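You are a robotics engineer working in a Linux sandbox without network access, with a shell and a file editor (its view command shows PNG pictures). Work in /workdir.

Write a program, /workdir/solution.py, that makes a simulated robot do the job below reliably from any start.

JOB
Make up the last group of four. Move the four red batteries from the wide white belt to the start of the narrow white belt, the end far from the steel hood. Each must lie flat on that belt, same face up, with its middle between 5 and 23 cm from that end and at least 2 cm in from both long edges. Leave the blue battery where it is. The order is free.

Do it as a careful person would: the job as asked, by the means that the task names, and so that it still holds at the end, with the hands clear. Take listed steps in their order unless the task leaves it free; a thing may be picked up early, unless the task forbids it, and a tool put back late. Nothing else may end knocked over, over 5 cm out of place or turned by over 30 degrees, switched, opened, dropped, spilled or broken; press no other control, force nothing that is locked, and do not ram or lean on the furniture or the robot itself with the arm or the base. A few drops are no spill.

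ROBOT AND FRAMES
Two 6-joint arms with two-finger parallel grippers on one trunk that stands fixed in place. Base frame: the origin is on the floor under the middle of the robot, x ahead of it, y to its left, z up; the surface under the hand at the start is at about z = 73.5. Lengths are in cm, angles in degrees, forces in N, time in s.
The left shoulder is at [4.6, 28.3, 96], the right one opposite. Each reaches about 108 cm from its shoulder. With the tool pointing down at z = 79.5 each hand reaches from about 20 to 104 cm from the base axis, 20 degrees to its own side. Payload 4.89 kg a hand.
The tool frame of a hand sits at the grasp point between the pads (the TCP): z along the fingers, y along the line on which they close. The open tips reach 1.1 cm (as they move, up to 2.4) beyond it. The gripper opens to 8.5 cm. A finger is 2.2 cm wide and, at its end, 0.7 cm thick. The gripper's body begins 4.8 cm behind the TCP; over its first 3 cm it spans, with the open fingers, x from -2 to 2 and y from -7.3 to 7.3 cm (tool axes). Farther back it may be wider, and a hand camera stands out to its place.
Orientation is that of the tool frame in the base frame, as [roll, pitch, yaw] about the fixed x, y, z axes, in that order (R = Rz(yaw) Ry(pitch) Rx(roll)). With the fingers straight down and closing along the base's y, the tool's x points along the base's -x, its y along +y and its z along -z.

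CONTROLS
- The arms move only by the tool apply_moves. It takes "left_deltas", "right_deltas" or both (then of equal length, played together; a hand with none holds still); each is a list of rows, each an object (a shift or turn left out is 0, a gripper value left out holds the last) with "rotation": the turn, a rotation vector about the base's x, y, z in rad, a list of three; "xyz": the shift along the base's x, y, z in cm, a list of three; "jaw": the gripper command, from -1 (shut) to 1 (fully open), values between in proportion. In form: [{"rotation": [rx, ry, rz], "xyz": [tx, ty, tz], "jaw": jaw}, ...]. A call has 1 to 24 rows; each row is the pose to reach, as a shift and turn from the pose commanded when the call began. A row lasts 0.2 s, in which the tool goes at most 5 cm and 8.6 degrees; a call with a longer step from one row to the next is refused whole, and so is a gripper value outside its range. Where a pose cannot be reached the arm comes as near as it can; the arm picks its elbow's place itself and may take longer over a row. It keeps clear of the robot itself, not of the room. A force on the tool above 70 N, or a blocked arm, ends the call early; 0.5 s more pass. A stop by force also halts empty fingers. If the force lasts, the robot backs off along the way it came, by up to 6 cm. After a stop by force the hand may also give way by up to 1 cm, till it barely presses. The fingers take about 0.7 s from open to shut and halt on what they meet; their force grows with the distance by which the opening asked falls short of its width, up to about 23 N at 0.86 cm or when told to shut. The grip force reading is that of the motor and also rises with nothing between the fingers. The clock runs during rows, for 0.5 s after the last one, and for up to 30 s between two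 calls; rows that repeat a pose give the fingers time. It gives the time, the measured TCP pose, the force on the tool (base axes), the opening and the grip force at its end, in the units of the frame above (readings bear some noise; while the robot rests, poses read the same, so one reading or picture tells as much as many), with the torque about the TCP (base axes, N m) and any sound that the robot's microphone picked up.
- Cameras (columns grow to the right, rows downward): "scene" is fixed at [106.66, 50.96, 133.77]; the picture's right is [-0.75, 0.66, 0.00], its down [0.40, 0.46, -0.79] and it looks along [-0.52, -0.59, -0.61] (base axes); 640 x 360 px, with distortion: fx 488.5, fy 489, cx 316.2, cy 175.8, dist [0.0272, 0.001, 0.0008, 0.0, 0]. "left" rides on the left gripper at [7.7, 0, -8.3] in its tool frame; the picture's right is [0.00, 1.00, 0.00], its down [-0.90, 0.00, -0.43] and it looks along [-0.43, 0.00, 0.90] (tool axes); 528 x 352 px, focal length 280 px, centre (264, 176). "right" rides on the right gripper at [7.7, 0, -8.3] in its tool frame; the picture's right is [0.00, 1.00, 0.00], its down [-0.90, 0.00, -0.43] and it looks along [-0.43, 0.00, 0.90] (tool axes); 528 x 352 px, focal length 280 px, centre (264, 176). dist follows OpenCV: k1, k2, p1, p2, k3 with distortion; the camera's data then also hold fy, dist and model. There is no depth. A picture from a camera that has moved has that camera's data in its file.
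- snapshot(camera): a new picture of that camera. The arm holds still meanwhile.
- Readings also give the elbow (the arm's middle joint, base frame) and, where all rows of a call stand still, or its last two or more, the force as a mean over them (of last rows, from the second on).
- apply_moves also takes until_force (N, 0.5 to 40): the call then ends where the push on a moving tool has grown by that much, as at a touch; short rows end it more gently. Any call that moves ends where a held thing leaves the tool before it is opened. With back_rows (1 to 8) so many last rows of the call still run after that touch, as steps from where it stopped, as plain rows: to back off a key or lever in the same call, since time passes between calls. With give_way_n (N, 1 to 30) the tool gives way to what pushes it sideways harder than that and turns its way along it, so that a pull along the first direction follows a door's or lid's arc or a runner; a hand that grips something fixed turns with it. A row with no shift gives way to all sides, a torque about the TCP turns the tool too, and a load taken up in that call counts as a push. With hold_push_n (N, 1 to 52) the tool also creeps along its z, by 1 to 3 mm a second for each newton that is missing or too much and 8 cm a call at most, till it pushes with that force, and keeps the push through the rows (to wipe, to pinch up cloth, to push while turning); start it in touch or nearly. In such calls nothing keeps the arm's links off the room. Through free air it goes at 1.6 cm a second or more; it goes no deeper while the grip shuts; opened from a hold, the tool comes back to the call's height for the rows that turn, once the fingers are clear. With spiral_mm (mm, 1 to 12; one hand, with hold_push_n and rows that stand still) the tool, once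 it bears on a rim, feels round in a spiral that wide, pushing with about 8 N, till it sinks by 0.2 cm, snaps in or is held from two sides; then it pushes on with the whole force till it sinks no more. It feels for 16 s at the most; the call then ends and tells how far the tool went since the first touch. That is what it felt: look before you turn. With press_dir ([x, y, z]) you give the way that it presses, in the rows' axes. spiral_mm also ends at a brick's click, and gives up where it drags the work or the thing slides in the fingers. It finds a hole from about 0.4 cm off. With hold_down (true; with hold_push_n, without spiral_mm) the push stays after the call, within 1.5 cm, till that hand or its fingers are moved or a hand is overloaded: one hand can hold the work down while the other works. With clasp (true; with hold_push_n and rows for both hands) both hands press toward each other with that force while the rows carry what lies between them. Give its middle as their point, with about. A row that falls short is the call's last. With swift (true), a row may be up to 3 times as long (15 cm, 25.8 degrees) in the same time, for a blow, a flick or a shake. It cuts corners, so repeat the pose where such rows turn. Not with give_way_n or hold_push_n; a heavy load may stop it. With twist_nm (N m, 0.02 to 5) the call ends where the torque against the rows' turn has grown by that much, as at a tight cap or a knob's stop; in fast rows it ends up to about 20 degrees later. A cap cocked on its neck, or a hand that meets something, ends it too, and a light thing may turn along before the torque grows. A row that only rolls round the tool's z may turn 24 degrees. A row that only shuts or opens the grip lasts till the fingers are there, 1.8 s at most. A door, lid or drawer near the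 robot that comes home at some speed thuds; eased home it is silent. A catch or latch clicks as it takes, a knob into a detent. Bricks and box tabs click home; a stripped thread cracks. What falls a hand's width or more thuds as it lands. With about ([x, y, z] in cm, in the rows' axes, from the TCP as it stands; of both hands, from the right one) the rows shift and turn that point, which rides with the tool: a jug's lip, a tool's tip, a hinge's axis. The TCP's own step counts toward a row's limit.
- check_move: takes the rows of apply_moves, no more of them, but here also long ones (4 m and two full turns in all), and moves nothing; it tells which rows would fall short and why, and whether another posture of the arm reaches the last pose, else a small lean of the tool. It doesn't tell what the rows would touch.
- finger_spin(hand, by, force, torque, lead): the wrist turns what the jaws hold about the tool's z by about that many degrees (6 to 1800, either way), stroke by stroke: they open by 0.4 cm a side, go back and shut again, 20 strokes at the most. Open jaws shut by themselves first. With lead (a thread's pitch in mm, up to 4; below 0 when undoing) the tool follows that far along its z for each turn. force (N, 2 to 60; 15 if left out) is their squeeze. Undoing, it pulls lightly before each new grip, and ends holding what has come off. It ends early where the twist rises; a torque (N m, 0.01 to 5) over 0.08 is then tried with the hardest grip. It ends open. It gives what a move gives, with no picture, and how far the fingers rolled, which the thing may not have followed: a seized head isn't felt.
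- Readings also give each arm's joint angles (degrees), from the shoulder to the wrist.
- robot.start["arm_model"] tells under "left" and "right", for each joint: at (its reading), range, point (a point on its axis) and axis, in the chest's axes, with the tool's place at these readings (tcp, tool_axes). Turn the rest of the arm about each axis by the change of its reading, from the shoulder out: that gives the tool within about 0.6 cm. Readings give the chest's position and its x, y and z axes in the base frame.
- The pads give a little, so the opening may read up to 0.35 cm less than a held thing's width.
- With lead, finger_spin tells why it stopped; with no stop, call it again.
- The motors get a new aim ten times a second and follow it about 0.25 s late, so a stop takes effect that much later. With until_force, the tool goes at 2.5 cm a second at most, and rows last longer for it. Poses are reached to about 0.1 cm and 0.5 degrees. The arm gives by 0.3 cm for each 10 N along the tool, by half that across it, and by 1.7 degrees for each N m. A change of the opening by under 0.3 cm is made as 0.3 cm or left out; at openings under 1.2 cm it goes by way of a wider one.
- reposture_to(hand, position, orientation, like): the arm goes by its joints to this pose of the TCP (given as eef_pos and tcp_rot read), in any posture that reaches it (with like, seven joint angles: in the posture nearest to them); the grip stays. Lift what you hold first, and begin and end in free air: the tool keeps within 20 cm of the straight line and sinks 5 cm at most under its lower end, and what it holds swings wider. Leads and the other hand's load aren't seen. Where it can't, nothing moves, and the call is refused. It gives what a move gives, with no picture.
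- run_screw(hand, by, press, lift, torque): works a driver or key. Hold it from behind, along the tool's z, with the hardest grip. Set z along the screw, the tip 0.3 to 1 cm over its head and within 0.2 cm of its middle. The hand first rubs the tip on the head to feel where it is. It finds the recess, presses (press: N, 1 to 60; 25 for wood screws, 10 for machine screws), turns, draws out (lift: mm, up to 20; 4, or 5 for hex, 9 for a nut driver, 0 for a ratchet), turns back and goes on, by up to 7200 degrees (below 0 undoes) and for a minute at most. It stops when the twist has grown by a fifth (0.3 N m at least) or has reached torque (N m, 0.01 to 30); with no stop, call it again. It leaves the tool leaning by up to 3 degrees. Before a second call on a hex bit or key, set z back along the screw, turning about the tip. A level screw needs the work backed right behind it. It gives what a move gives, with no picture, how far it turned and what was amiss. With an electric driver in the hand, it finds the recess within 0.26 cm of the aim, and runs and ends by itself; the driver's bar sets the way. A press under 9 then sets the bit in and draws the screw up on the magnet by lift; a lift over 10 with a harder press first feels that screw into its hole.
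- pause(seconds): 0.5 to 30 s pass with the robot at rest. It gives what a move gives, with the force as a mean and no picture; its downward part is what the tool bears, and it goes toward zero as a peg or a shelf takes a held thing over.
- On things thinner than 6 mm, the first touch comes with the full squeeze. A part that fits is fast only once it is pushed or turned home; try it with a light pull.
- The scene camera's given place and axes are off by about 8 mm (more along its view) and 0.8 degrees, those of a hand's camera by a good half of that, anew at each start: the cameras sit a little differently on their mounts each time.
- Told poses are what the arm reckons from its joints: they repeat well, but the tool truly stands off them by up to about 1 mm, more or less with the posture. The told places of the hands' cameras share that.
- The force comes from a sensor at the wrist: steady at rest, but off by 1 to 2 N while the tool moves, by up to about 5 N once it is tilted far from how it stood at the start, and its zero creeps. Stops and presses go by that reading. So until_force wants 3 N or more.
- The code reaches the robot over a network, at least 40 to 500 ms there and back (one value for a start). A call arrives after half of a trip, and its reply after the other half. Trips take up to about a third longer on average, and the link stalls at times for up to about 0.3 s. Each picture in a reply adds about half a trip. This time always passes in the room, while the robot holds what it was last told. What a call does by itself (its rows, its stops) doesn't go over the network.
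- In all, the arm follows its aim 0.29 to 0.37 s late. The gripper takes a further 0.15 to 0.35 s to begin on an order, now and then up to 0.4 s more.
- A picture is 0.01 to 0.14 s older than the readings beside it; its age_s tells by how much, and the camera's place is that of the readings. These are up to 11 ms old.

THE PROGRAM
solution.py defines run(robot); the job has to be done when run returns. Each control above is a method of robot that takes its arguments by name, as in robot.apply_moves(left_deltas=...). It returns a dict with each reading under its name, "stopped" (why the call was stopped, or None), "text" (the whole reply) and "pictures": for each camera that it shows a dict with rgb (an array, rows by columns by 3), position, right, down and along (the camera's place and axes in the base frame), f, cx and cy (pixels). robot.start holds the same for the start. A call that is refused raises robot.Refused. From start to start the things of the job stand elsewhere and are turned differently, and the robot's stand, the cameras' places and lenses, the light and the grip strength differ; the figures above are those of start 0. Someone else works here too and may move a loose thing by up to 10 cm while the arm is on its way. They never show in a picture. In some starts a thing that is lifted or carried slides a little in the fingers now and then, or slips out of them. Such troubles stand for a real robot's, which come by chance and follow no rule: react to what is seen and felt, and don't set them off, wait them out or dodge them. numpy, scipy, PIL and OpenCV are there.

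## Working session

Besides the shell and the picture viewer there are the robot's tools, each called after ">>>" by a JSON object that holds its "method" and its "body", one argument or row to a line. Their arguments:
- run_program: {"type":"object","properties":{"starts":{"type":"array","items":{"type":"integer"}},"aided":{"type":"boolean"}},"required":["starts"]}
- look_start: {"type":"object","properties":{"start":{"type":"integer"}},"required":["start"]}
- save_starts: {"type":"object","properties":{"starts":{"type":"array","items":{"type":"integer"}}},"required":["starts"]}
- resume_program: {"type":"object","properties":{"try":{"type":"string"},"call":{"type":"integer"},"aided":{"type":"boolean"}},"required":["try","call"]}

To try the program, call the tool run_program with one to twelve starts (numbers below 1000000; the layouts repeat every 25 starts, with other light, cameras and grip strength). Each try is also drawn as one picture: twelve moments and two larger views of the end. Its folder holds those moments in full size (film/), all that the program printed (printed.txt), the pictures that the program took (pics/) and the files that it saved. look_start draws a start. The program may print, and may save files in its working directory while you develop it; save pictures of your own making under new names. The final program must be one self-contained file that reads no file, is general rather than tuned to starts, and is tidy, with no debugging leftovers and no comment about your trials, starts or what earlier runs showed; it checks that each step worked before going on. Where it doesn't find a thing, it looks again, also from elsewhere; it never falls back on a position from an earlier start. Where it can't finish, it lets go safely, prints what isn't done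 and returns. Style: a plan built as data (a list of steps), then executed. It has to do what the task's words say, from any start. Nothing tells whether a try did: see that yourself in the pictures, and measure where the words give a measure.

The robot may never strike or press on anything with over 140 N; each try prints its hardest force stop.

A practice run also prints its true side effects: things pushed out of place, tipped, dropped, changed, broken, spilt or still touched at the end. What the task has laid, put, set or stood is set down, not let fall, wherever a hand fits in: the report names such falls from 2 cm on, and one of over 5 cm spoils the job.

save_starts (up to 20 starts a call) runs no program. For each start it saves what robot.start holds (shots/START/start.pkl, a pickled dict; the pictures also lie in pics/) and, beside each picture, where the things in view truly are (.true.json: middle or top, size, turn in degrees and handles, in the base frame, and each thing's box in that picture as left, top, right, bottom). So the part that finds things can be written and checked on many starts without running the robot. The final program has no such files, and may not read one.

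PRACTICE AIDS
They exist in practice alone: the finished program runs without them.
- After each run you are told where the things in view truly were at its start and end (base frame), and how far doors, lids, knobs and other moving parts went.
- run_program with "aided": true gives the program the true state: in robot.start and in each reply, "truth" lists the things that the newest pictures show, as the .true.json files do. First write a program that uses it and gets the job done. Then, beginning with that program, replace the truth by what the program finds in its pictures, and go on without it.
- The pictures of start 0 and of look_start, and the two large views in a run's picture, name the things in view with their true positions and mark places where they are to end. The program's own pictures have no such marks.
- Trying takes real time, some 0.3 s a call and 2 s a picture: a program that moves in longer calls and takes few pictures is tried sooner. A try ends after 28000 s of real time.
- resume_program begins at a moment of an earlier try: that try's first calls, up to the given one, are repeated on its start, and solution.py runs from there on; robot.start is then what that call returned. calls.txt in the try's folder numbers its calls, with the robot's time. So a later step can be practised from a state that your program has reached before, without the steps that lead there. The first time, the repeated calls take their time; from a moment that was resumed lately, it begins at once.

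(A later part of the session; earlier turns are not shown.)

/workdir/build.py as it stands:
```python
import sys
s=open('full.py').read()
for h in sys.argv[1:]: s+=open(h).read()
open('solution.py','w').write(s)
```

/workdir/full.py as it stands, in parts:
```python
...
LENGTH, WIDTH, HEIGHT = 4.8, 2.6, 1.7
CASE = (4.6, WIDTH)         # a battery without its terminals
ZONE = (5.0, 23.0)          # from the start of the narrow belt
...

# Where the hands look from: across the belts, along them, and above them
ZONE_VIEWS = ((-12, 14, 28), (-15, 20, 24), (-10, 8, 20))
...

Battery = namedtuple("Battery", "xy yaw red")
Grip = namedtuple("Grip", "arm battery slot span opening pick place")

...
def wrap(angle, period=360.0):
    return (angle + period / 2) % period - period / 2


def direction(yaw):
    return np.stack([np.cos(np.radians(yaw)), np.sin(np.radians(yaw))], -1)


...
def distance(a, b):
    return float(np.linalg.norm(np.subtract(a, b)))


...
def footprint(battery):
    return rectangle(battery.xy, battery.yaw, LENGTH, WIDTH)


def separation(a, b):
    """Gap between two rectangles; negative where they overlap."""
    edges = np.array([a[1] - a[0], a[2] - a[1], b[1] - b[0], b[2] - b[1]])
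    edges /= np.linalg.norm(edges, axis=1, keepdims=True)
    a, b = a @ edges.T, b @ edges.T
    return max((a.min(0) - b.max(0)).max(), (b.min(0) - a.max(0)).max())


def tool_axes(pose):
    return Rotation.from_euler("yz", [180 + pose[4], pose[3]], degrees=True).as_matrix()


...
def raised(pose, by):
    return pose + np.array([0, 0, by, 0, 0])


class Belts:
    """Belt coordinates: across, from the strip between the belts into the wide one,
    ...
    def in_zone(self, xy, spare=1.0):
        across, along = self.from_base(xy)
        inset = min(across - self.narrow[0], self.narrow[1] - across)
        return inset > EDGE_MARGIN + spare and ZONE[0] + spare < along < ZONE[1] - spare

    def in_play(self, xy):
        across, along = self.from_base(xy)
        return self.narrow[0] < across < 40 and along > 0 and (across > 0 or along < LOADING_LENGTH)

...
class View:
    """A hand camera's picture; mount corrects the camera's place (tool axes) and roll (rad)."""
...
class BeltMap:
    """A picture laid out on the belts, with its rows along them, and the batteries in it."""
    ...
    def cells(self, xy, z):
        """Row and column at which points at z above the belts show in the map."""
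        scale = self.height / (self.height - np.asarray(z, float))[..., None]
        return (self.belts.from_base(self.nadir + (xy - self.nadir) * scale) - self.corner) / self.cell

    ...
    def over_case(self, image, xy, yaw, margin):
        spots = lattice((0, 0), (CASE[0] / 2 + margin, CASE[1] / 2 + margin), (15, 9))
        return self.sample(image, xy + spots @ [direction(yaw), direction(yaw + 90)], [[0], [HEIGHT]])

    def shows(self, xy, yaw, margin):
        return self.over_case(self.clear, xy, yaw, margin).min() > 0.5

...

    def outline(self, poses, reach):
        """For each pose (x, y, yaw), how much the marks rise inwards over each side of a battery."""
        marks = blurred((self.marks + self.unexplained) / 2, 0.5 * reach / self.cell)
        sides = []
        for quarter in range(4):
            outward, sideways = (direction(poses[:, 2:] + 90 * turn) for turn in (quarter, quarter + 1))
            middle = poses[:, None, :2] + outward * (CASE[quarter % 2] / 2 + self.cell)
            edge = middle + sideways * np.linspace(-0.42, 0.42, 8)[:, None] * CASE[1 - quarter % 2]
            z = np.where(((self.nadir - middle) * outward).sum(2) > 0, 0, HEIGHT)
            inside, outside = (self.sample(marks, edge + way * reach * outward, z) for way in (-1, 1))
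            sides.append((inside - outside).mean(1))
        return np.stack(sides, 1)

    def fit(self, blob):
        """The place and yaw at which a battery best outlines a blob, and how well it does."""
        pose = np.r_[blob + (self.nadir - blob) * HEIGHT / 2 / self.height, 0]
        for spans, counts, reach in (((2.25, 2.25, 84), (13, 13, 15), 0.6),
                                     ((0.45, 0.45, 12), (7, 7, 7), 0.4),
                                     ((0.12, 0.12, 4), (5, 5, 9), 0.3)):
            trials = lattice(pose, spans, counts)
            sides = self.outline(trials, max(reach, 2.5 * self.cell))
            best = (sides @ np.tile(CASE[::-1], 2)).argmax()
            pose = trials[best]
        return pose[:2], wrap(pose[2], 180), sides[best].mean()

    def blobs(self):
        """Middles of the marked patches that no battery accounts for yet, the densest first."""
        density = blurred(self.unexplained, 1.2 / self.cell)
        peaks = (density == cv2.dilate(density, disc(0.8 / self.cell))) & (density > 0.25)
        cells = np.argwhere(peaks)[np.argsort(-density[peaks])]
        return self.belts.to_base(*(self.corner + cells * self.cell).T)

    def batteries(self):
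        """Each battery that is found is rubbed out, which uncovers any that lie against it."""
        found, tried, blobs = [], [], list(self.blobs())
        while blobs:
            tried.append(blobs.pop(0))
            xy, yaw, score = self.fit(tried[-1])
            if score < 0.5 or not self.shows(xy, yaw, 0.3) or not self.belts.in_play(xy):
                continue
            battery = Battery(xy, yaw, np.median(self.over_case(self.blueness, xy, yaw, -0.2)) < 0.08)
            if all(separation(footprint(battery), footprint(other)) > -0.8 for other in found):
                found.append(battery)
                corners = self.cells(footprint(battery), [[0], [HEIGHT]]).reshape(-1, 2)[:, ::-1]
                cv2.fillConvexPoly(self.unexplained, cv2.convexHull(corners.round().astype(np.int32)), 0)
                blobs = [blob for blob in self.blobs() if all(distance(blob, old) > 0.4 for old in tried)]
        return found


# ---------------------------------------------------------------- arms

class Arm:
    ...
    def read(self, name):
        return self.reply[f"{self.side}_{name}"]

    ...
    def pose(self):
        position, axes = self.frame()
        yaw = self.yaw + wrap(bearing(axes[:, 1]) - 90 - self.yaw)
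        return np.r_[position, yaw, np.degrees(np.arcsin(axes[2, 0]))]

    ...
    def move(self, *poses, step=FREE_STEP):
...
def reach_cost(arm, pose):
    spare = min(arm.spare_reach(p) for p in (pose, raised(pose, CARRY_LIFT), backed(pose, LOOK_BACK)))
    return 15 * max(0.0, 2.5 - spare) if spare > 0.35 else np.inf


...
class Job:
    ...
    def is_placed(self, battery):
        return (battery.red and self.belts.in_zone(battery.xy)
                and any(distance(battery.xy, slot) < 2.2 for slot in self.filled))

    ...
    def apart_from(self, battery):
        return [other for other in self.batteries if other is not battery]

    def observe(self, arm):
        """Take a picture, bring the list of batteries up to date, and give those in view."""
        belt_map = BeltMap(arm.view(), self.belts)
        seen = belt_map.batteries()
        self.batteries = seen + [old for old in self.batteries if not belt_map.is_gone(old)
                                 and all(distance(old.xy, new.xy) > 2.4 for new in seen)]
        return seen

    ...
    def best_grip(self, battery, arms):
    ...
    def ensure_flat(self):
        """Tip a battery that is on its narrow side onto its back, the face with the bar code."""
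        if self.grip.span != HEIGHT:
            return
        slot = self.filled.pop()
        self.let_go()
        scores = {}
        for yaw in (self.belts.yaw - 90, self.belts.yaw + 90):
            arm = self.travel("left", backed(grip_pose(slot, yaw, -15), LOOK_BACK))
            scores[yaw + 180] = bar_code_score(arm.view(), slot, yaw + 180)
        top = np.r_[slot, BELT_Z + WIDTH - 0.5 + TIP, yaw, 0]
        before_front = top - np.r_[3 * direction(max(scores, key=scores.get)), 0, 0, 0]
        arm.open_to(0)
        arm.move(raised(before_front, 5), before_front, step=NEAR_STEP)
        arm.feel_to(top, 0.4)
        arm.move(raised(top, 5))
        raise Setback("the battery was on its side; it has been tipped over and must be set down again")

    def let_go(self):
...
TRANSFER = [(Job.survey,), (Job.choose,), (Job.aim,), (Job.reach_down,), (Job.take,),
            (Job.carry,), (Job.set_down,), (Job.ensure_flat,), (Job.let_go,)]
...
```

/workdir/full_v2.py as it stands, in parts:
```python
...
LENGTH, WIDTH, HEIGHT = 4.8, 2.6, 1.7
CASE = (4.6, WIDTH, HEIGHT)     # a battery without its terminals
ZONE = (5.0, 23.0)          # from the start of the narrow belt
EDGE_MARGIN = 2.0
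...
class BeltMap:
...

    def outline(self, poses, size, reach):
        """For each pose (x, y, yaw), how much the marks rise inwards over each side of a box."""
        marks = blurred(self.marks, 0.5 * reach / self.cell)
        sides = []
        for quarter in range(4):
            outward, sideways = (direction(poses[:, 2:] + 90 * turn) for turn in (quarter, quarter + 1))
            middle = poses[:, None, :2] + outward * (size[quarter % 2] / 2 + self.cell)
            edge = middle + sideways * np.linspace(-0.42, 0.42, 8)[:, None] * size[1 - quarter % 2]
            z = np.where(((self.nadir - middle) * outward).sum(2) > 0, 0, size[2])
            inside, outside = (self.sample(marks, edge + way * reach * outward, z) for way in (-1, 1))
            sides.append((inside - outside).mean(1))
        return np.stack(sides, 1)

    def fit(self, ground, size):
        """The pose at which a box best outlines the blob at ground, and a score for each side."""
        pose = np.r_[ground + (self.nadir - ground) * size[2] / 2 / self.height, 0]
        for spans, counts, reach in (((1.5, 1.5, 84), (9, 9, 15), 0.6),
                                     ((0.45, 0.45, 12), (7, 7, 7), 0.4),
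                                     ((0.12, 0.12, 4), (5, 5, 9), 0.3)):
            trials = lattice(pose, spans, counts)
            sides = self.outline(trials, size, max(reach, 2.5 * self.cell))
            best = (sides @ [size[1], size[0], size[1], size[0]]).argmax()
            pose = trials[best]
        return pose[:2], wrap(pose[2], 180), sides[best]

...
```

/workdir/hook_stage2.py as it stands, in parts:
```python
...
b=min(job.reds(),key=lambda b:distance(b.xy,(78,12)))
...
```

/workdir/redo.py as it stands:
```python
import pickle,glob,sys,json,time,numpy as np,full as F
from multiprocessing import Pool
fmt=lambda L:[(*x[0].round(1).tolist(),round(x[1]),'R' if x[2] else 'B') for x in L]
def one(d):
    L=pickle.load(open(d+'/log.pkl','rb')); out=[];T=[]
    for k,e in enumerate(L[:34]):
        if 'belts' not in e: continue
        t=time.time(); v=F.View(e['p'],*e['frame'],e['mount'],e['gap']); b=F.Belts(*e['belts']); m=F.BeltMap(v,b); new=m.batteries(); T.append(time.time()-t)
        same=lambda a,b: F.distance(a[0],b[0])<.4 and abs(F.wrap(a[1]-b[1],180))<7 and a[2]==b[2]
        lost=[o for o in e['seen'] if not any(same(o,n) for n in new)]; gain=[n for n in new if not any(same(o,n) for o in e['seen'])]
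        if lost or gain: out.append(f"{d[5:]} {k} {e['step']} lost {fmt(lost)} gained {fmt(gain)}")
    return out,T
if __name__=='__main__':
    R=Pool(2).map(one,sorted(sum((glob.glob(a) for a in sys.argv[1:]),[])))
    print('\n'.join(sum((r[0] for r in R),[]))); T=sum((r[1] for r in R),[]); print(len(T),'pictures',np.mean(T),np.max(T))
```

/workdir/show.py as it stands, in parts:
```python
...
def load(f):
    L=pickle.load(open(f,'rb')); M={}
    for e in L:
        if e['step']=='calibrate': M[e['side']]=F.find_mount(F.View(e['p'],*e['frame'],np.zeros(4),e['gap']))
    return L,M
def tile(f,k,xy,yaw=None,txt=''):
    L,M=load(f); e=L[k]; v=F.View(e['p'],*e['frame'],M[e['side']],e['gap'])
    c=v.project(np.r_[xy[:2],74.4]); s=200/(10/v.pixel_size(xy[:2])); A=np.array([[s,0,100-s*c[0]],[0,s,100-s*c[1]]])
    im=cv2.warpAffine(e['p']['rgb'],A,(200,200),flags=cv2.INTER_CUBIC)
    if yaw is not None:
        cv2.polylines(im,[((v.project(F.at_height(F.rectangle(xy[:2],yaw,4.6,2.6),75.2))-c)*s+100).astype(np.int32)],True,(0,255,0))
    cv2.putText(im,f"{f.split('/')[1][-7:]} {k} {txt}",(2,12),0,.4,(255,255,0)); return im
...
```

```bash
cd /workdir && python3 - <<'E'
s=open('full.py').read()
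def rep(a,b,n=1):
    global s
    assert s.count(a)==n,(a,s.count(a)); s=s.replace(a,b)
rep("CASE = (4.6, WIDTH)         # a battery without its terminals","CASE = (4.6, WIDTH, HEIGHT)     # a battery without its terminals\nCASE_ON_SIDE = (4.6, HEIGHT, WIDTH)")
rep("def outline(self, poses, reach):","def outline(self, poses, size, reach):")
rep("over each side of a battery.","over each side of a box.")
rep("CASE[quarter % 2]","size[quarter % 2]"); rep("CASE[1 - quarter % 2]","size[1 - quarter % 2]")
rep(".sum(2) > 0, 0, HEIGHT)",".sum(2) > 0, 0, size[2])")
rep("def fit(self, blob):","def fit(self, blob, size):")
rep("at which a battery best outlines","at which a box best outlines")
rep("(self.nadir - blob) * HEIGHT / 2","(self.nadir - blob) * size[2] / 2")
rep("self.outline(trials, max(","self.outline(trials, size, max(")
rep("np.tile(CASE[::-1], 2)","[size[1], size[0], size[1], size[0]]")
rep("self.fit(tried[-1])","self.fit(tried[-1], CASE)")
open('full.py','w').write(s)
E
cat > side.py <<'E'
import pickle,glob,sys,json,time,numpy as np,full as F
from multiprocessing import Pool
def one(d):
    L=pickle.load(open(d+'/log.pkl','rb')); out=[]
    for k,e in enumerate(L):
        if 'belts' not in e: continue
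        v=F.View(e['p'],*e['frame'],e['mount'],e['gap']); b=F.Belts(*e['belts']); m=F.BeltMap(v,b)
        for bl in m.blobs():
            f=m.fit(bl,F.CASE); s=m.fit(bl,F.CASE_ON_SIDE); w=max(f,s,key=lambda r:r[2])
            if w[2]>.4 and m.shows(w[0],w[1],.3) and b.in_play(w[0]): out.append((d[5:],k,e['step'],w[0].round(1).tolist(),round(float(f[2]),2),round(float(s[2]),2)))
    return out
if __name__=='__main__':
    R=sum(Pool(2).map(one,sorted(sum((glob.glob(a) for a in sys.argv[1:]),[]))),[]); pickle.dump(R,open('tmp/side.pkl','wb'))
    N=[r for r in R if r[0][:3]<'010']
    for st in ('survey','aim','let_go','inspect'):
        A=np.array([r[4:] for r in N if r[2]==st]); print(st,len(A),'flat',np.percentile(A[:,0],[0,1,5,50]).round(2),'side-flat',np.percentile(A[:,1]-A[:,0],[50,95,99,100]).round(2))
    print([r for r in N if r[4]<.58 or r[5]-r[4]>.05])
    for r in R:
        if r[0][:3]>'010' and r[5]-r[4]>.02: print(r)
E
python3 side.py 'runs/007*' 'runs/008*' 'runs/009*' runs/011_start201 'runs/012*'
```

```text
survey 242 flat [0.33 0.37 0.66 0.83] side-flat [-0.14  0.02  0.06  0.13]
aim 212 flat [0.35 0.42 0.69 0.85] side-flat [-0.31 -0.02  0.04  0.06]
let_go 305 flat [0.4  0.41 0.57 0.82] side-flat [-0.26 -0.04  0.01  0.11]
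inspect 147 flat [0.68 0.7  0.75 0.81] side-flat [-0.2  -0.15 -0.14 -0.13]
[('007_start104', 10, 'let_go', [64.7, 16.4], 0.46, 0.57), ('007_start104', 12, 'let_go', [60.3, 23.8], 0.46, 0.42), ('007_start115', 8, 'survey', [77.2, 32.0], 0.41, 0.37), ('007_start115', 19, 'let_go', [59.8, 24.4], 0.44, 0.38), ('007_start116', 4, 'survey', [70.0, 34.8], 0.33, 0.46), ('007_start118', 7, 'aim', [87.8, -13.2], 0.41, 0.43), ('007_start119', 10, 'let_go', [58.5, 24.2], 0.4, 0.35), ('007_start120', 4, 'survey', [69.4, 29.8], 0.35, 0.41), ('007_start122', 4, 'survey', [73.9, 25.0], 0.37, 0.43), ('007_start123', 4, 'survey', [95.2, -32.3], 0.79, 0.85), ('007_start123', 12, 'aim', [74.4, 20.6], 0.73, 0.78), ('008_start200', 4, 'survey', [69.6, 30.0], 0.37, 0.43), ('008_start202', 10, 'let_go', [58.6, 23.9], 0.45, 0.37), ('008_start206', 8, 'let_go', [74.3, 20.7], 0.57, 0.43), ('008_start206', 10, 'let_go', [63.6, 28.9], 0.44, 0.39), ('008_start207', 4, 'survey', [69.9, 34.9], 0.39, 0.48), ('008_start210', 9, 'aim', [64.6, 16.3], 0.56, 0.48), ('008_start211', 11, 'let_go', [58.7, 32.0], 0.43, 0.44), ('009_start212', 5, 'survey', [90.6, -4.6], 0.55, 0.38), ('009_start213', 12, 'let_go', [58.3, 18.7], 0.43, 0.4), ('009_start214', 10, 'let_go', [63.5, 18.8], 0.42, 0.36), ('009_start215', 7, 'survey', [95.4, 7.4], 0.39, 0.43), ('009_start215', 8, 'survey', [77.1, 31.9], 0.42, 0.37), ('009_start215', 10, 'let_go', [58.7, 16.0], 0.41, 0.35), ('009_start216', 9, 'aim', [87.4, 5.9], 0.35, 0.41), ('009_start217', 9, 'aim', [77.5, 35.8], 0.44, 0.44), ('009_start217', 10, 'let_go', [77.1, 36.4], 0.44, 0.44), ('009_start217', 14, 'let_go', [76.7, 36.4], 0.46, 0.46), ('009_start217', 15, 'aim', [77.4, 36.0], 0.42, 0.44), ('009_start217', 16, 'let_go', [77.0, 36.5], 0.41, 0.41), ('009_start217', 17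, 'aim', [76.2, 35.3], 0.44, 0.42), ('009_start219', 6, 'let_go', [77.2, 18.2], 0.59, 0.7), ('009_start219', 10, 'let_go', [58.3, 23.8], 0.41, 0.38), ('009_start222', 8, 'aim', [77.0, -24.6], 0.55, 0.44), ('009_start223', 11, 'let_go', [63.5, 28.8], 0.46, 0.38)]
('011_start201', 6, 'stage', [79.1, 20.0], 0.77, 0.81)
('011_start201', 7, 'stage', [79.1, 19.9], 0.69, 0.75)
('011_start201', 8, 'stage', [85.0, 15.9], 0.87, 0.91)
('011_start201', 8, 'stage', [79.2, 19.9], 0.6, 0.85)
('011_start201', 14, 'survey', [79.4, 19.9], 0.74, 0.79)
('011_start201', 16, 'let_go', [75.1, 19.5], 0.41, 0.53)
('011_start201', 18, 'let_go', [79.0, 19.9], 0.55, 0.8)
('011_start201', 19, 'aim', [79.1, 19.9], 0.66, 0.73)
('011_start201', 20, 'let_go', [76.2, 20.0], 0.57, 0.59)
('011_start201', 21, 'aim', [79.2, 19.9], 0.58, 0.83)
('011_start201', 22, 'let_go', [79.1, 20.0], 0.58, 0.84)
('011_start201', 23, 'aim', [79.2, 19.9], 0.58, 0.83)
('011_start201', 24, 'let_go', [79.2, 20.1], 0.57, 0.84)
('011_start201', 25, 'aim', [79.1, 20.2], 0.75, 0.9)
('011_start201', 26, 'let_go', [69.5, 23.7], 0.79, 0.91)
('011_start201', 27, 'inspect', [69.8, 23.6], 0.58, 0.86)
('012_start118', 4, 'measure_belts', [69.5, 30.2], 0.35, 0.44)
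('012_start118', 6, 'stage', [73.9, 3.2], 0.69, 0.86)
('012_start118', 11, 'survey', [74.0, 3.4], 0.59, 0.81)
('012_start118', 11, 'survey', [69.5, 30.2], 0.4, 0.5)
('012_start118', 16, 'aim', [73.8, 3.1], 0.59, 0.84)
('012_start118', 17, 'ensure_flat', [57.2, 24.1], 0.57, 0.89)
('012_start201', 5, 'stage', [84.9, 16.0], 0.88, 0.9)
('012_start201', 6, 'stage', [74.0, 21.0], 0.76, 0.83)
('012_start201', 11, 'survey', [74.5, 21.0], 0.76, 0.78)
('012_start201', 12, 'aim', [74.1, 21.1], 0.49, 0.79)
('012_start201', 13, 'let_go', [74.1, 21.1], 0.51, 0.79)
('012_start201', 14, 'aim', [74.1, 21.1], 0.49, 0.79)
('012_start201', 15, 'let_go', [74.1, 21.1], 0.51, 0.79)
('012_start201', 16, 'aim', [74.0, 21.0], 0.66, 0.76)
('012_start201', 17, 'let_go', [62.6, 24.4], 0.8, 0.93)
('012_start201', 19, 'let_go', [62.7, 24.3], 0.75, 0.91)
('012_start201', 24, 'inspect', [62.9, 24.4], 0.51, 0.8)
('012_start202', 6, 'stage', [74.3, 7.8], 0.7, 0.76)
('012_start202', 11, 'survey', [74.3, 8.0], 0.68, 0.77)
('012_start202', 12, 'aim', [74.1, 8.0], 0.53, 0.79)
('012_start202', 13, 'ensure_flat', [62.0, 16.0], 0.57, 0.87)
('012_start209', 7, 'stage', [74.3, 17.0], 0.78, 0.82)
('012_start209', 12, 'survey', [74.1, 16.9], 0.68, 0.85)
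('012_start209', 12, 'survey', [69.7, 34.7], 0.33, 0.42)
('012_start209', 15, 'let_go', [70.9, 17.2], 0.56, 0.61)
('012_start209', 17, 'let_go', [74.1, 16.9], 0.53, 0.78)
('012_start209', 20, 'aim', [74.1, 17.0], 0.64, 0.8)
('012_start209', 21, 'ensure_flat', [63.9, 28.6], 0.58, 0.79)
('012_start216', 12, 'survey', [74.1, 17.0], 0.71, 0.88)
('012_start216', 16, 'let_go', [73.7, 16.8], 0.56, 0.85)
('012_start216', 17, 'aim', [73.8, 16.9], 0.59, 0.81)
('012_start216', 18, 'ensure_flat', [57.3, 29.0], 0.55, 0.92)
```

```bash
cd /workdir && python3 - <<'E'
s=open('full.py').read()
def rep(a,b,n=1):
    global s
    assert s.count(a)==n,(a,s.count(a)); s=s.replace(a,b)
rep('"xy yaw red")','"xy yaw red flat")')
a=s.index("    def batteries(self):"); b=s.index("# ---------------------------------------------------------------- arms")
s=s[:a]+'''    def battery_at(self, blob):
        """The battery that makes a blob, or None."""
        lying, on_side = self.fit(blob, CASE), self.fit(blob, CASE_ON_SIDE)
        flat = on_side.score < max(lying.score, LEAST_SCORE) + 0.18
        xy, yaw, score = lying if flat else on_side
        if score < LEAST_SCORE or not self.shows(xy, yaw, 0.3) or not self.belts.in_play(xy):
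            return None
        return Battery(xy, yaw, np.median(self.over_case(self.blueness, xy, yaw, -0.2)) < 0.08, flat)

    def batteries(self):
        """Each battery that is found is rubbed out, which uncovers any that lie against it."""
        found, tried, blobs = [], [], list(self.blobs())
        while blobs:
            tried.append(blobs.pop(0))
            battery = self.battery_at(tried[-1])
            if battery and not any(overlap(battery, other) for other in found):
                found.append(battery)
                corners = self.cells(footprint(battery), [[0], [HEIGHT]]).reshape(-1, 2)[:, ::-1]
                cv2.fillConvexPoly(self.unexplained, cv2.convexHull(corners.round().astype(np.int32)), 0)
                blobs = [blob for blob in self.blobs() if all(distance(blob, old) > 0.4 for old in tried)]
        return found


'''+s[b:]
rep('Grip = namedtuple','Fit = namedtuple("Fit", "xy yaw score")\nGrip = namedtuple')
rep("return pose[:2], wrap(pose[2], 180), sides[best].mean()","return Fit(pose[:2], wrap(pose[2], 180), sides[best].mean())")
rep('''def tool_axes(pose):''','''def overlap(a, b):
    """Whether two sightings cannot be different batteries."""
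    return separation(footprint(a), footprint(b)) < -0.6


def tool_axes(pose):''')
rep("and all(distance(old.xy, new.xy) > 2.4 for new in seen)]","and not any(overlap(old, new) for new in seen)]")
rep("# Where the hands look from","LEAST_SCORE = 0.52          # of an outline that counts as a battery\n\n# Where the hands look from")
open('full.py','w').write(s)
E
python3 redo.py 'runs/008*' 'runs/009*'; python3 build.py hook_log.py hook_stage2.py
```

```text
264 pictures 0.24134254365256338 0.558884859085083
```

>>> {"method": "run_program", "body": {
  "starts": [201,204,211,120]
}}

```text
start 201: the program ran to its end; ended at 211 s after 120 calls; force stops 0; side effects: none; picture: runs/013_start201/film.png
truly, at the start (base frame, cm): block battery middle [93.4, 10.7, 74.4], turned 149.0 degrees; outfeed belt start top [65.9, 20.0, 73.5], turned -90.0 degrees; block battery middle [84.6, 5.8, 74.4], turned -110.0 degrees; block battery middle [85.4, 15.8, 74.4], turned -23.0 degrees; block battery middle [84.0, -3.4, 74.4], turned -4.0 degrees
truly, at the end (base frame, cm): block battery middle [69.6, 24.0, 74.4], turned 90.0 degrees; outfeed belt start top [65.9, 20.0, 73.5], turned -90.0 degrees; block battery middle [69.3, 15.9, 74.4], turned -90.0 degrees; block battery middle [62.5, 24.0, 74.4], turned -91.0 degrees; block battery middle [62.4, 16.0, 74.4], turned -90.0 degrees
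staged
bar code 90 1.65
bar code 270 1.17
Setback in ensure_flat: the battery was on its side; it has been tipped over and must be set down again
Setback in aim: the battery is no longer where it was seen
Done: the four red batteries lie at the start of the narrow belt.

start 204: the program crashed; ended at 46 s after 22 calls; force stops 0; side effects: group battery is still touched; picture: runs/013_start204/film.png
truly, at the start (base frame, cm): block battery middle [103.0, 14.5, 74.4], turned 32.0 degrees; outfeed belt start top [65.9, 20.0, 73.5], turned -90.0 degrees; block battery middle [94.0, 1.0, 74.4], turned -122.0 degrees; block battery middle [97.5, 7.3, 74.4], turned -106.0 degrees; block battery middle [88.7, -26.7, 74.4], turned 24.0 degrees
truly, at the end (base frame, cm): block battery middle [103.0, 14.5, 74.4], turned 32.0 degrees; outfeed belt start top [65.9, 20.0, 73.5], turned -90.0 degrees; block battery middle [73.8, 18.0, 77.0], turned -90.0 degrees; block battery middle [97.5, 7.3, 74.4], turned -106.0 degrees; block battery middle [88.7, -26.7, 74.4], turned 24.0 degrees; lithium battery middle [99.6, -14.0, 74.4], turned -90.0 degrees
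Traceback (most recent call last):
  File "solution.py", line 910, in run
    exec(SCEN)
    ~~~~^^^^^^
  File "<string>", line 4, in <module>
  File "solution.py", line 899, in _stage
    p=arm.pose(); p[4]=50; arm.move(p); arm.feel_to(raised(p,-5),0.1)
                           ~~~~~~~~^^^
  File "solution.py", line 506, in move
    raise Setback(f"the {self.side} hand fell short of its aim")
<run_path>.Setback: the right hand fell short of its aim

start 211: the program crashed; ended at 42 s after 24 calls; force stops 0; side effects: group battery is still touched; picture: runs/013_start211/film.png
truly, at the start (base frame, cm): block battery middle [84.9, -32.5, 74.4], turned 119.0 degrees; outfeed belt start top [65.9, 20.0, 73.5], turned -90.0 degrees; block battery middle [86.8, -12.7, 74.4], turned -143.0 degrees; block battery middle [84.4, -23.6, 74.4], turned -177.0 degrees; block battery middle [81.6, -44.4, 74.4], turned 71.0 degrees; lithium battery middle [96.1, -31.6, 74.4], turned -90.0 degrees
truly, at the end (base frame, cm): block battery middle [84.9, -32.5, 74.4], turned 119.0 degrees; outfeed belt start top [65.9, 20.0, 73.5], turned -90.0 degrees; block battery middle [74.0, 18.0, 77.0], turned -90.0 degrees; block battery middle [84.4, -23.6, 74.4], turned -177.0 degrees; block battery middle [81.6, -44.4, 74.4], turned 71.0 degrees
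Traceback (most recent call last):
  File "solution.py", line 910, in run
    exec(SCEN)
    ~~~~^^^^^^
  File "<string>", line 4, in <module>
  File "solution.py", line 899, in _stage
    p=arm.pose(); p[4]=50; arm.move(p); arm.feel_to(raised(p,-5),0.1)
                           ~~~~~~~~^^^
  File "solution.py", line 506, in move
    raise Setback(f"the {self.side} hand fell short of its aim")
<run_path>.Setback: the right hand fell short of its aim

start 120: the program ran to its end; ended at 208 s after 121 calls; force stops 0; side effects: none; picture: runs/013_start120/film.png
truly, at the start (base frame, cm): block battery middle [83.6, 2.2, 74.4], turned 123.0 degrees; outfeed belt start top [60.9, 20.0, 73.5], turned -90.0 degrees; block battery middle [90.1, 21.5, 74.4], turned -171.0 degrees; block battery middle [82.2, -9.9, 74.4], turned 15.0 degrees; block battery middle [75.5, -0.2, 74.4], turned -46.0 degrees; lithium battery middle [91.1, 0.3, 74.4], turned -90.0 degrees
truly, at the end (base frame, cm): block battery middle [57.8, 23.8, 74.4], turned 90.0 degrees; outfeed belt start top [60.9, 20.0, 73.5], turned -90.0 degrees; block battery middle [64.2, 23.7, 74.4], turned -90.0 degrees; block battery middle [57.7, 15.7, 74.4], turned 90.0 degrees; block battery middle [64.3, 15.7, 74.4], turned -90.0 degrees
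staged
bar code 90 1.82
bar code 270 1.26
Setback in ensure_flat: the battery was on its side; it has been tipped over and must be set down again
Setback in aim: the battery is no longer where it was seen
Done: the four red batteries lie at the start of the narrow belt.
```

```bash
cd /workdir && python3 - <<'E'
s=open('full.py').read()
def rep(a,b,n=1):
    global s
    assert s.count(a)==n,(a,s.count(a)); s=s.replace(a,b)
rep("return (battery.red and self.belts.in_zone(battery.xy)","return (battery.red and battery.flat and self.belts.in_zone(battery.xy)")
rep('''        arm.move(raised(top, 5))
''','''        arm.move(raised(top, 5))
        self.batteries = [battery for battery in self.batteries if distance(battery.xy, slot) > 2]
''')
open('full.py','w').write(s)
E
cat > hook_fault.py <<'E'

# ---- wrong knowledge, for practice only
_S=dict(n=0,m=0,rng=None)
def _wrap(name,after):
    old=getattr(Job,name)
    def new(self): old(self); after(self)
    new.__name__=name
    TRANSFER[TRANSFER.index((old,))]=(new,)
def _after_choose(job):
    if _S['rng'] is None: _S['rng']=np.random.default_rng(int(job.belts.origin[0]*1000))
    _S['n']+=1
    if _S['n'] in (1,4):
        d=direction(_S['rng'].uniform(100,260))*_S['rng'].uniform(3,10); b=job.grip.battery; nb=b._replace(xy=b.xy+d)
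        job.batteries=job.apart_from(b)+[nb]; job.grip=job.best_grip(nb,job.arms.values()) or job.grip; print('belief off by',d.round(1))
def _after_aim(job):
    _S['m']+=1
    if _S['m'] in (1,2,3,5,7):
        g=job.grip; a,c=_S['rng'].uniform(-3,3),_S['rng'].uniform(-2,2); p=g.pick+np.r_[direction(g.pick[3])*a+direction(g.pick[3]+90)*c,0,0,0]
        if reach_cost(g.arm,p)<np.inf: job.grip=g._replace(pick=p); print('pick off by',round(a,1),round(c,1))
_wrap('choose',_after_choose); _wrap('aim',_after_aim)
E
python3 build.py hook_log.py hook_fault.py; python3 audit.py runs/012_start20[29] runs/012_start118 runs/012_start216 runs/013_start201 runs/013_start120 >/dev/null
```

```text
(no output)
```

View /workdir/tmp/g.png

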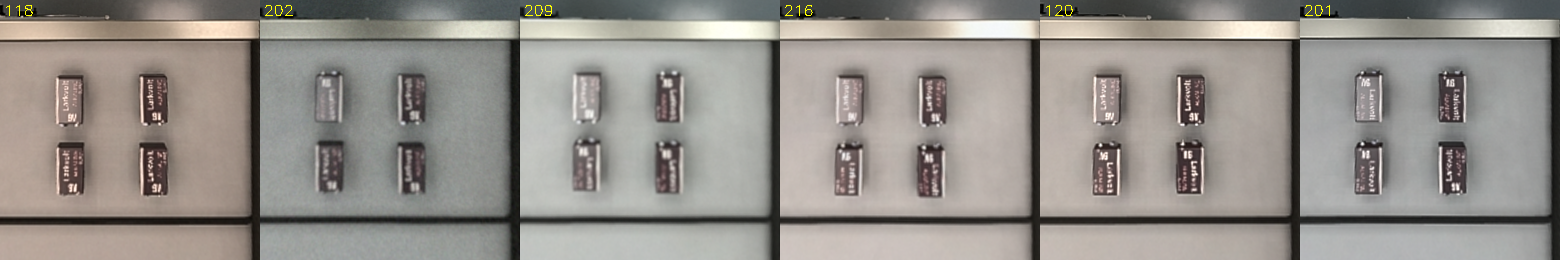

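>>> {"method": "run_program", "body": {
  "starts": [200,202,214,218,223]
}}

```text
start 200: the program ran to its end; ended at 183 s after 105 calls; force stops 0; side effects: none; picture: runs/014_start200/film.png
truly, at the start (base frame, cm): block battery middle [85.1, 11.3, 74.4], turned -133.0 degrees; outfeed belt start top [60.9, 20.0, 73.5], turned -90.0 degrees; block battery middle [85.9, -15.7, 74.4], turned 100.0 degrees; block battery middle [78.6, -0.8, 74.4], turned -72.0 degrees; block battery middle [74.2, -7.7, 74.4], turned -171.0 degrees
truly, at the end (base frame, cm): block battery middle [63.9, 24.0, 74.4], turned -90.0 degrees; outfeed belt start top [60.9, 20.0, 73.5], turned -90.0 degrees; block battery middle [57.6, 16.0, 74.4], turned 90.0 degrees; block battery middle [57.4, 24.0, 74.4], turned -90.0 degrees; block battery middle [64.1, 16.0, 74.4], turned -90.0 degrees
truly, parts that move: infeed start button slides from 0 (shut) to 3 (open) mm: -0 at the start, -0 to -0 on the way, -0 at the end; infeed emergency stop slides from 0 (shut) to 6 (open) mm: 0 at the start, 0 to 0 on the way, 0 at the end; infeed mode selector turns from -35 (shut) to 35 (open) degrees: -35 at the start, -35 to -35 on the way, -35 at the end
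belief off by [-3.8  8.3]
Setback in aim: the battery is no longer where it was seen
pick off by 0.2 -1.2
pick off by -1.7 -1.1
belief off by [-7.6 -0. ]
Setback in aim: the battery is no longer where it was seen
pick off by 1.4 -1.9
Setback in reach_down: the fingers met something on their way down
pick off by 0.3 0.2
Setback in inspect: a battery is not where it was set down
Done: the four red batteries lie at the start of the narrow belt.

start 202: the program ran to its end; ended at 193 s after 122 calls; force stops 0; side effects: none; picture: runs/014_start202/film.png
truly, at the start (base frame, cm): block battery middle [91.2, 18.4, 74.4], turned 61.0 degrees; outfeed belt start top [65.9, 20.0, 73.5], turned -90.0 degrees; block battery middle [92.5, 5.0, 74.4], turned 134.0 degrees; block battery middle [85.6, 1.8, 74.4], turned -175.0 degrees; block battery middle [87.6, -10.0, 74.4], turned 143.0 degrees; lithium battery middle [100.3, -14.0, 74.4], turned -90.0 degrees
truly, at the end (base frame, cm): block battery middle [69.4, 24.0, 74.4], turned 90.0 degrees; outfeed belt start top [65.9, 20.0, 73.5], turned -90.0 degrees; block battery middle [62.7, 24.0, 74.4], turned 90.0 degrees; block battery middle [69.3, 16.0, 74.4], turned -90.0 degrees; block battery middle [61.4, 16.0, 74.4], turned 90.0 degrees
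truly, parts that move: infeed mode selector turns from -35 (shut) to 35 (open) degrees: -35 at the start, -35 to -35 on the way, -35 at the end; infeed start button slides from 0 (shut) to 3 (open) mm: -0 at the start, -0 to -0 on the way, -0 at the end
belief off by [-5.9 -5.2]
Setback in aim: the battery is no longer where it was seen
pick off by 2.7 -1.2
Setback in check_group: a battery is not where it was set down
pick off by 1.7 1.4
Setback in reach_down: the fingers met something on their way down
belief off by [-3.  -2.9]
Setback in aim: the battery is no longer where it was seen
pick off by 1.2 1.0
pick off by -2.8 1.2
Setback in take: the fingers did not close on the battery
pick off by 0.6 2.0
Setback in reach_down: the fingers met something on their way down
Done: the four red batteries lie at the start of the narrow belt.

start 214: the program ran to its end; ended at 196 s after 95 calls; force stops 0; side effects: none; picture: runs/014_start214/film.png
truly, at the start (base frame, cm): block battery middle [82.2, 5.6, 74.4], turned 34.0 degrees; outfeed belt start top [70.9, 15.0, 73.5], turned -90.0 degrees; block battery middle [92.1, -1.1, 74.4], turned -139.0 degrees; block battery middle [93.5, -26.8, 74.4], turned -59.0 degrees; block battery middle [82.9, -19.6, 74.4], turned -131.0 degrees; lithium battery middle [91.9, -19.0, 74.4], turned -90.0 degrees
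truly, at the end (base frame, cm): block battery middle [74.5, 18.7, 74.4], turned 90.0 degrees; outfeed belt start top [70.9, 15.0, 73.5], turned -90.0 degrees; block battery middle [67.4, 18.8, 74.4], turned -90.0 degrees; block battery middle [66.9, 10.8, 74.4], turned -90.0 degrees; block battery middle [75.0, 10.8, 74.4], turned -90.0 degrees
belief off by [-5.8  1.7]
Setback in aim: the battery is no longer where it was seen
pick off by 0.4 0.5
pick off by 1.3 1.7
Setback in reach_down: the fingers met something on their way down
belief off by [-2.7  3.2]
Setback in aim: the battery is no longer where it was seen
pick off by -0.9 -1.2
pick off by 1.4 1.5
Setback in reach_down: the fingers met something on their way down
Done: the four red batteries lie at the start of the narrow belt.

start 218: the program ran to its end; ended at 192 s after 98 calls; force stops 0; side effects: none; picture: runs/014_start218/film.png
truly, at the start (base frame, cm): block battery middle [81.2, 10.5, 74.4], turned 93.0 degrees; outfeed belt start top [60.9, 20.0, 73.5], turned -90.0 degrees; block battery middle [82.1, 18.6, 74.4], turned 106.0 degrees; block battery middle [95.9, -24.3, 74.4], turned 57.0 degrees; block battery middle [75.4, -22.5, 74.4], turned 130.0 degrees; lithium battery middle [91.1, -10.5, 74.4], turned -90.0 degrees
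truly, at the end (base frame, cm): block battery middle [57.8, 23.8, 74.4], turned 90.0 degrees; outfeed belt start top [60.9, 20.0, 73.5], turned -90.0 degrees; block battery middle [64.4, 23.8, 74.4], turned 90.0 degrees; block battery middle [56.8, 15.9, 74.4], turned 90.0 degrees; block battery middle [65.8, 15.8, 74.4], turned 89.0 degrees
belief off by [-5.8 -6.4]
Setback in aim: the battery is no longer where it was seen
pick off by 1.1 0.8
pick off by 2.8 -1.5
Setback in reach_down: the fingers met something on their way down
belief off by [-3.8  5. ]
Setback in aim: the battery is no longer where it was seen
pick off by -1.1 -1.3
pick off by 1.3 2.0
Setback in reach_down: the fingers met something on their way down
Done: the four red batteries lie at the start of the narrow belt.

start 223: the program ran to its end; ended at 180 s after 107 calls; force stops 0; side effects: none; picture: runs/014_start223/film.png
truly, at the start (base frame, cm): block battery middle [86.6, -4.5, 74.4], turned -88.0 degrees; outfeed belt start top [70.9, 25.0, 73.5], turned -90.0 degrees; block battery middle [87.8, 20.5, 74.4], turned -7.0 degrees; block battery middle [96.6, 14.8, 74.4], turned 132.0 degrees; block battery middle [95.3, -32.9, 74.4], turned -61.0 degrees; lithium battery middle [92.0, -9.0, 74.4], turned -90.0 degrees
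truly, at the end (base frame, cm): block battery middle [73.9, 20.9, 74.4], turned -89.0 degrees; outfeed belt start top [70.9, 25.0, 73.5], turned -90.0 degrees; block battery middle [87.8, 20.5, 74.4], turned -7.0 degrees; block battery middle [69.3, 28.9, 74.4], turned 90.0 degrees; block battery middle [66.9, 20.8, 74.4], turned -90.0 degrees
truly, parts that move: infeed start button slides from 0 (shut) to 3 (open) mm: -0 at the start, -0 to -0 on the way, -0 at the end; infeed emergency stop slides from 0 (shut) to 6 (open) mm: 0 at the start, 0 to 0 on the way, 0 at the end; infeed mode selector turns from -35 (shut) to 35 (open) degrees: -35 at the start, -35 to -35 on the way, -35 at the end
belief off by [-4.3 -2.5]
Setback in aim: the battery is no longer where it was seen
pick off by 0.5 -0.6
pick off by -3.0 -0.7
Setback in check_group: a battery is not where it was set down
belief off by [-1.2  4.3]
Setback in aim: the battery is no longer where it was seen
pick off by -2.3 0.2
Setback in check_group: a battery is not where it was set down
pick off by -1.6 0.3
Setback in choose: no hand can get at a battery
Setback in choose: no hand can get at a battery
Setback in choose: no hand can get at a battery
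Not done: 1 of the red batteries are not in place on the narrow belt.
```

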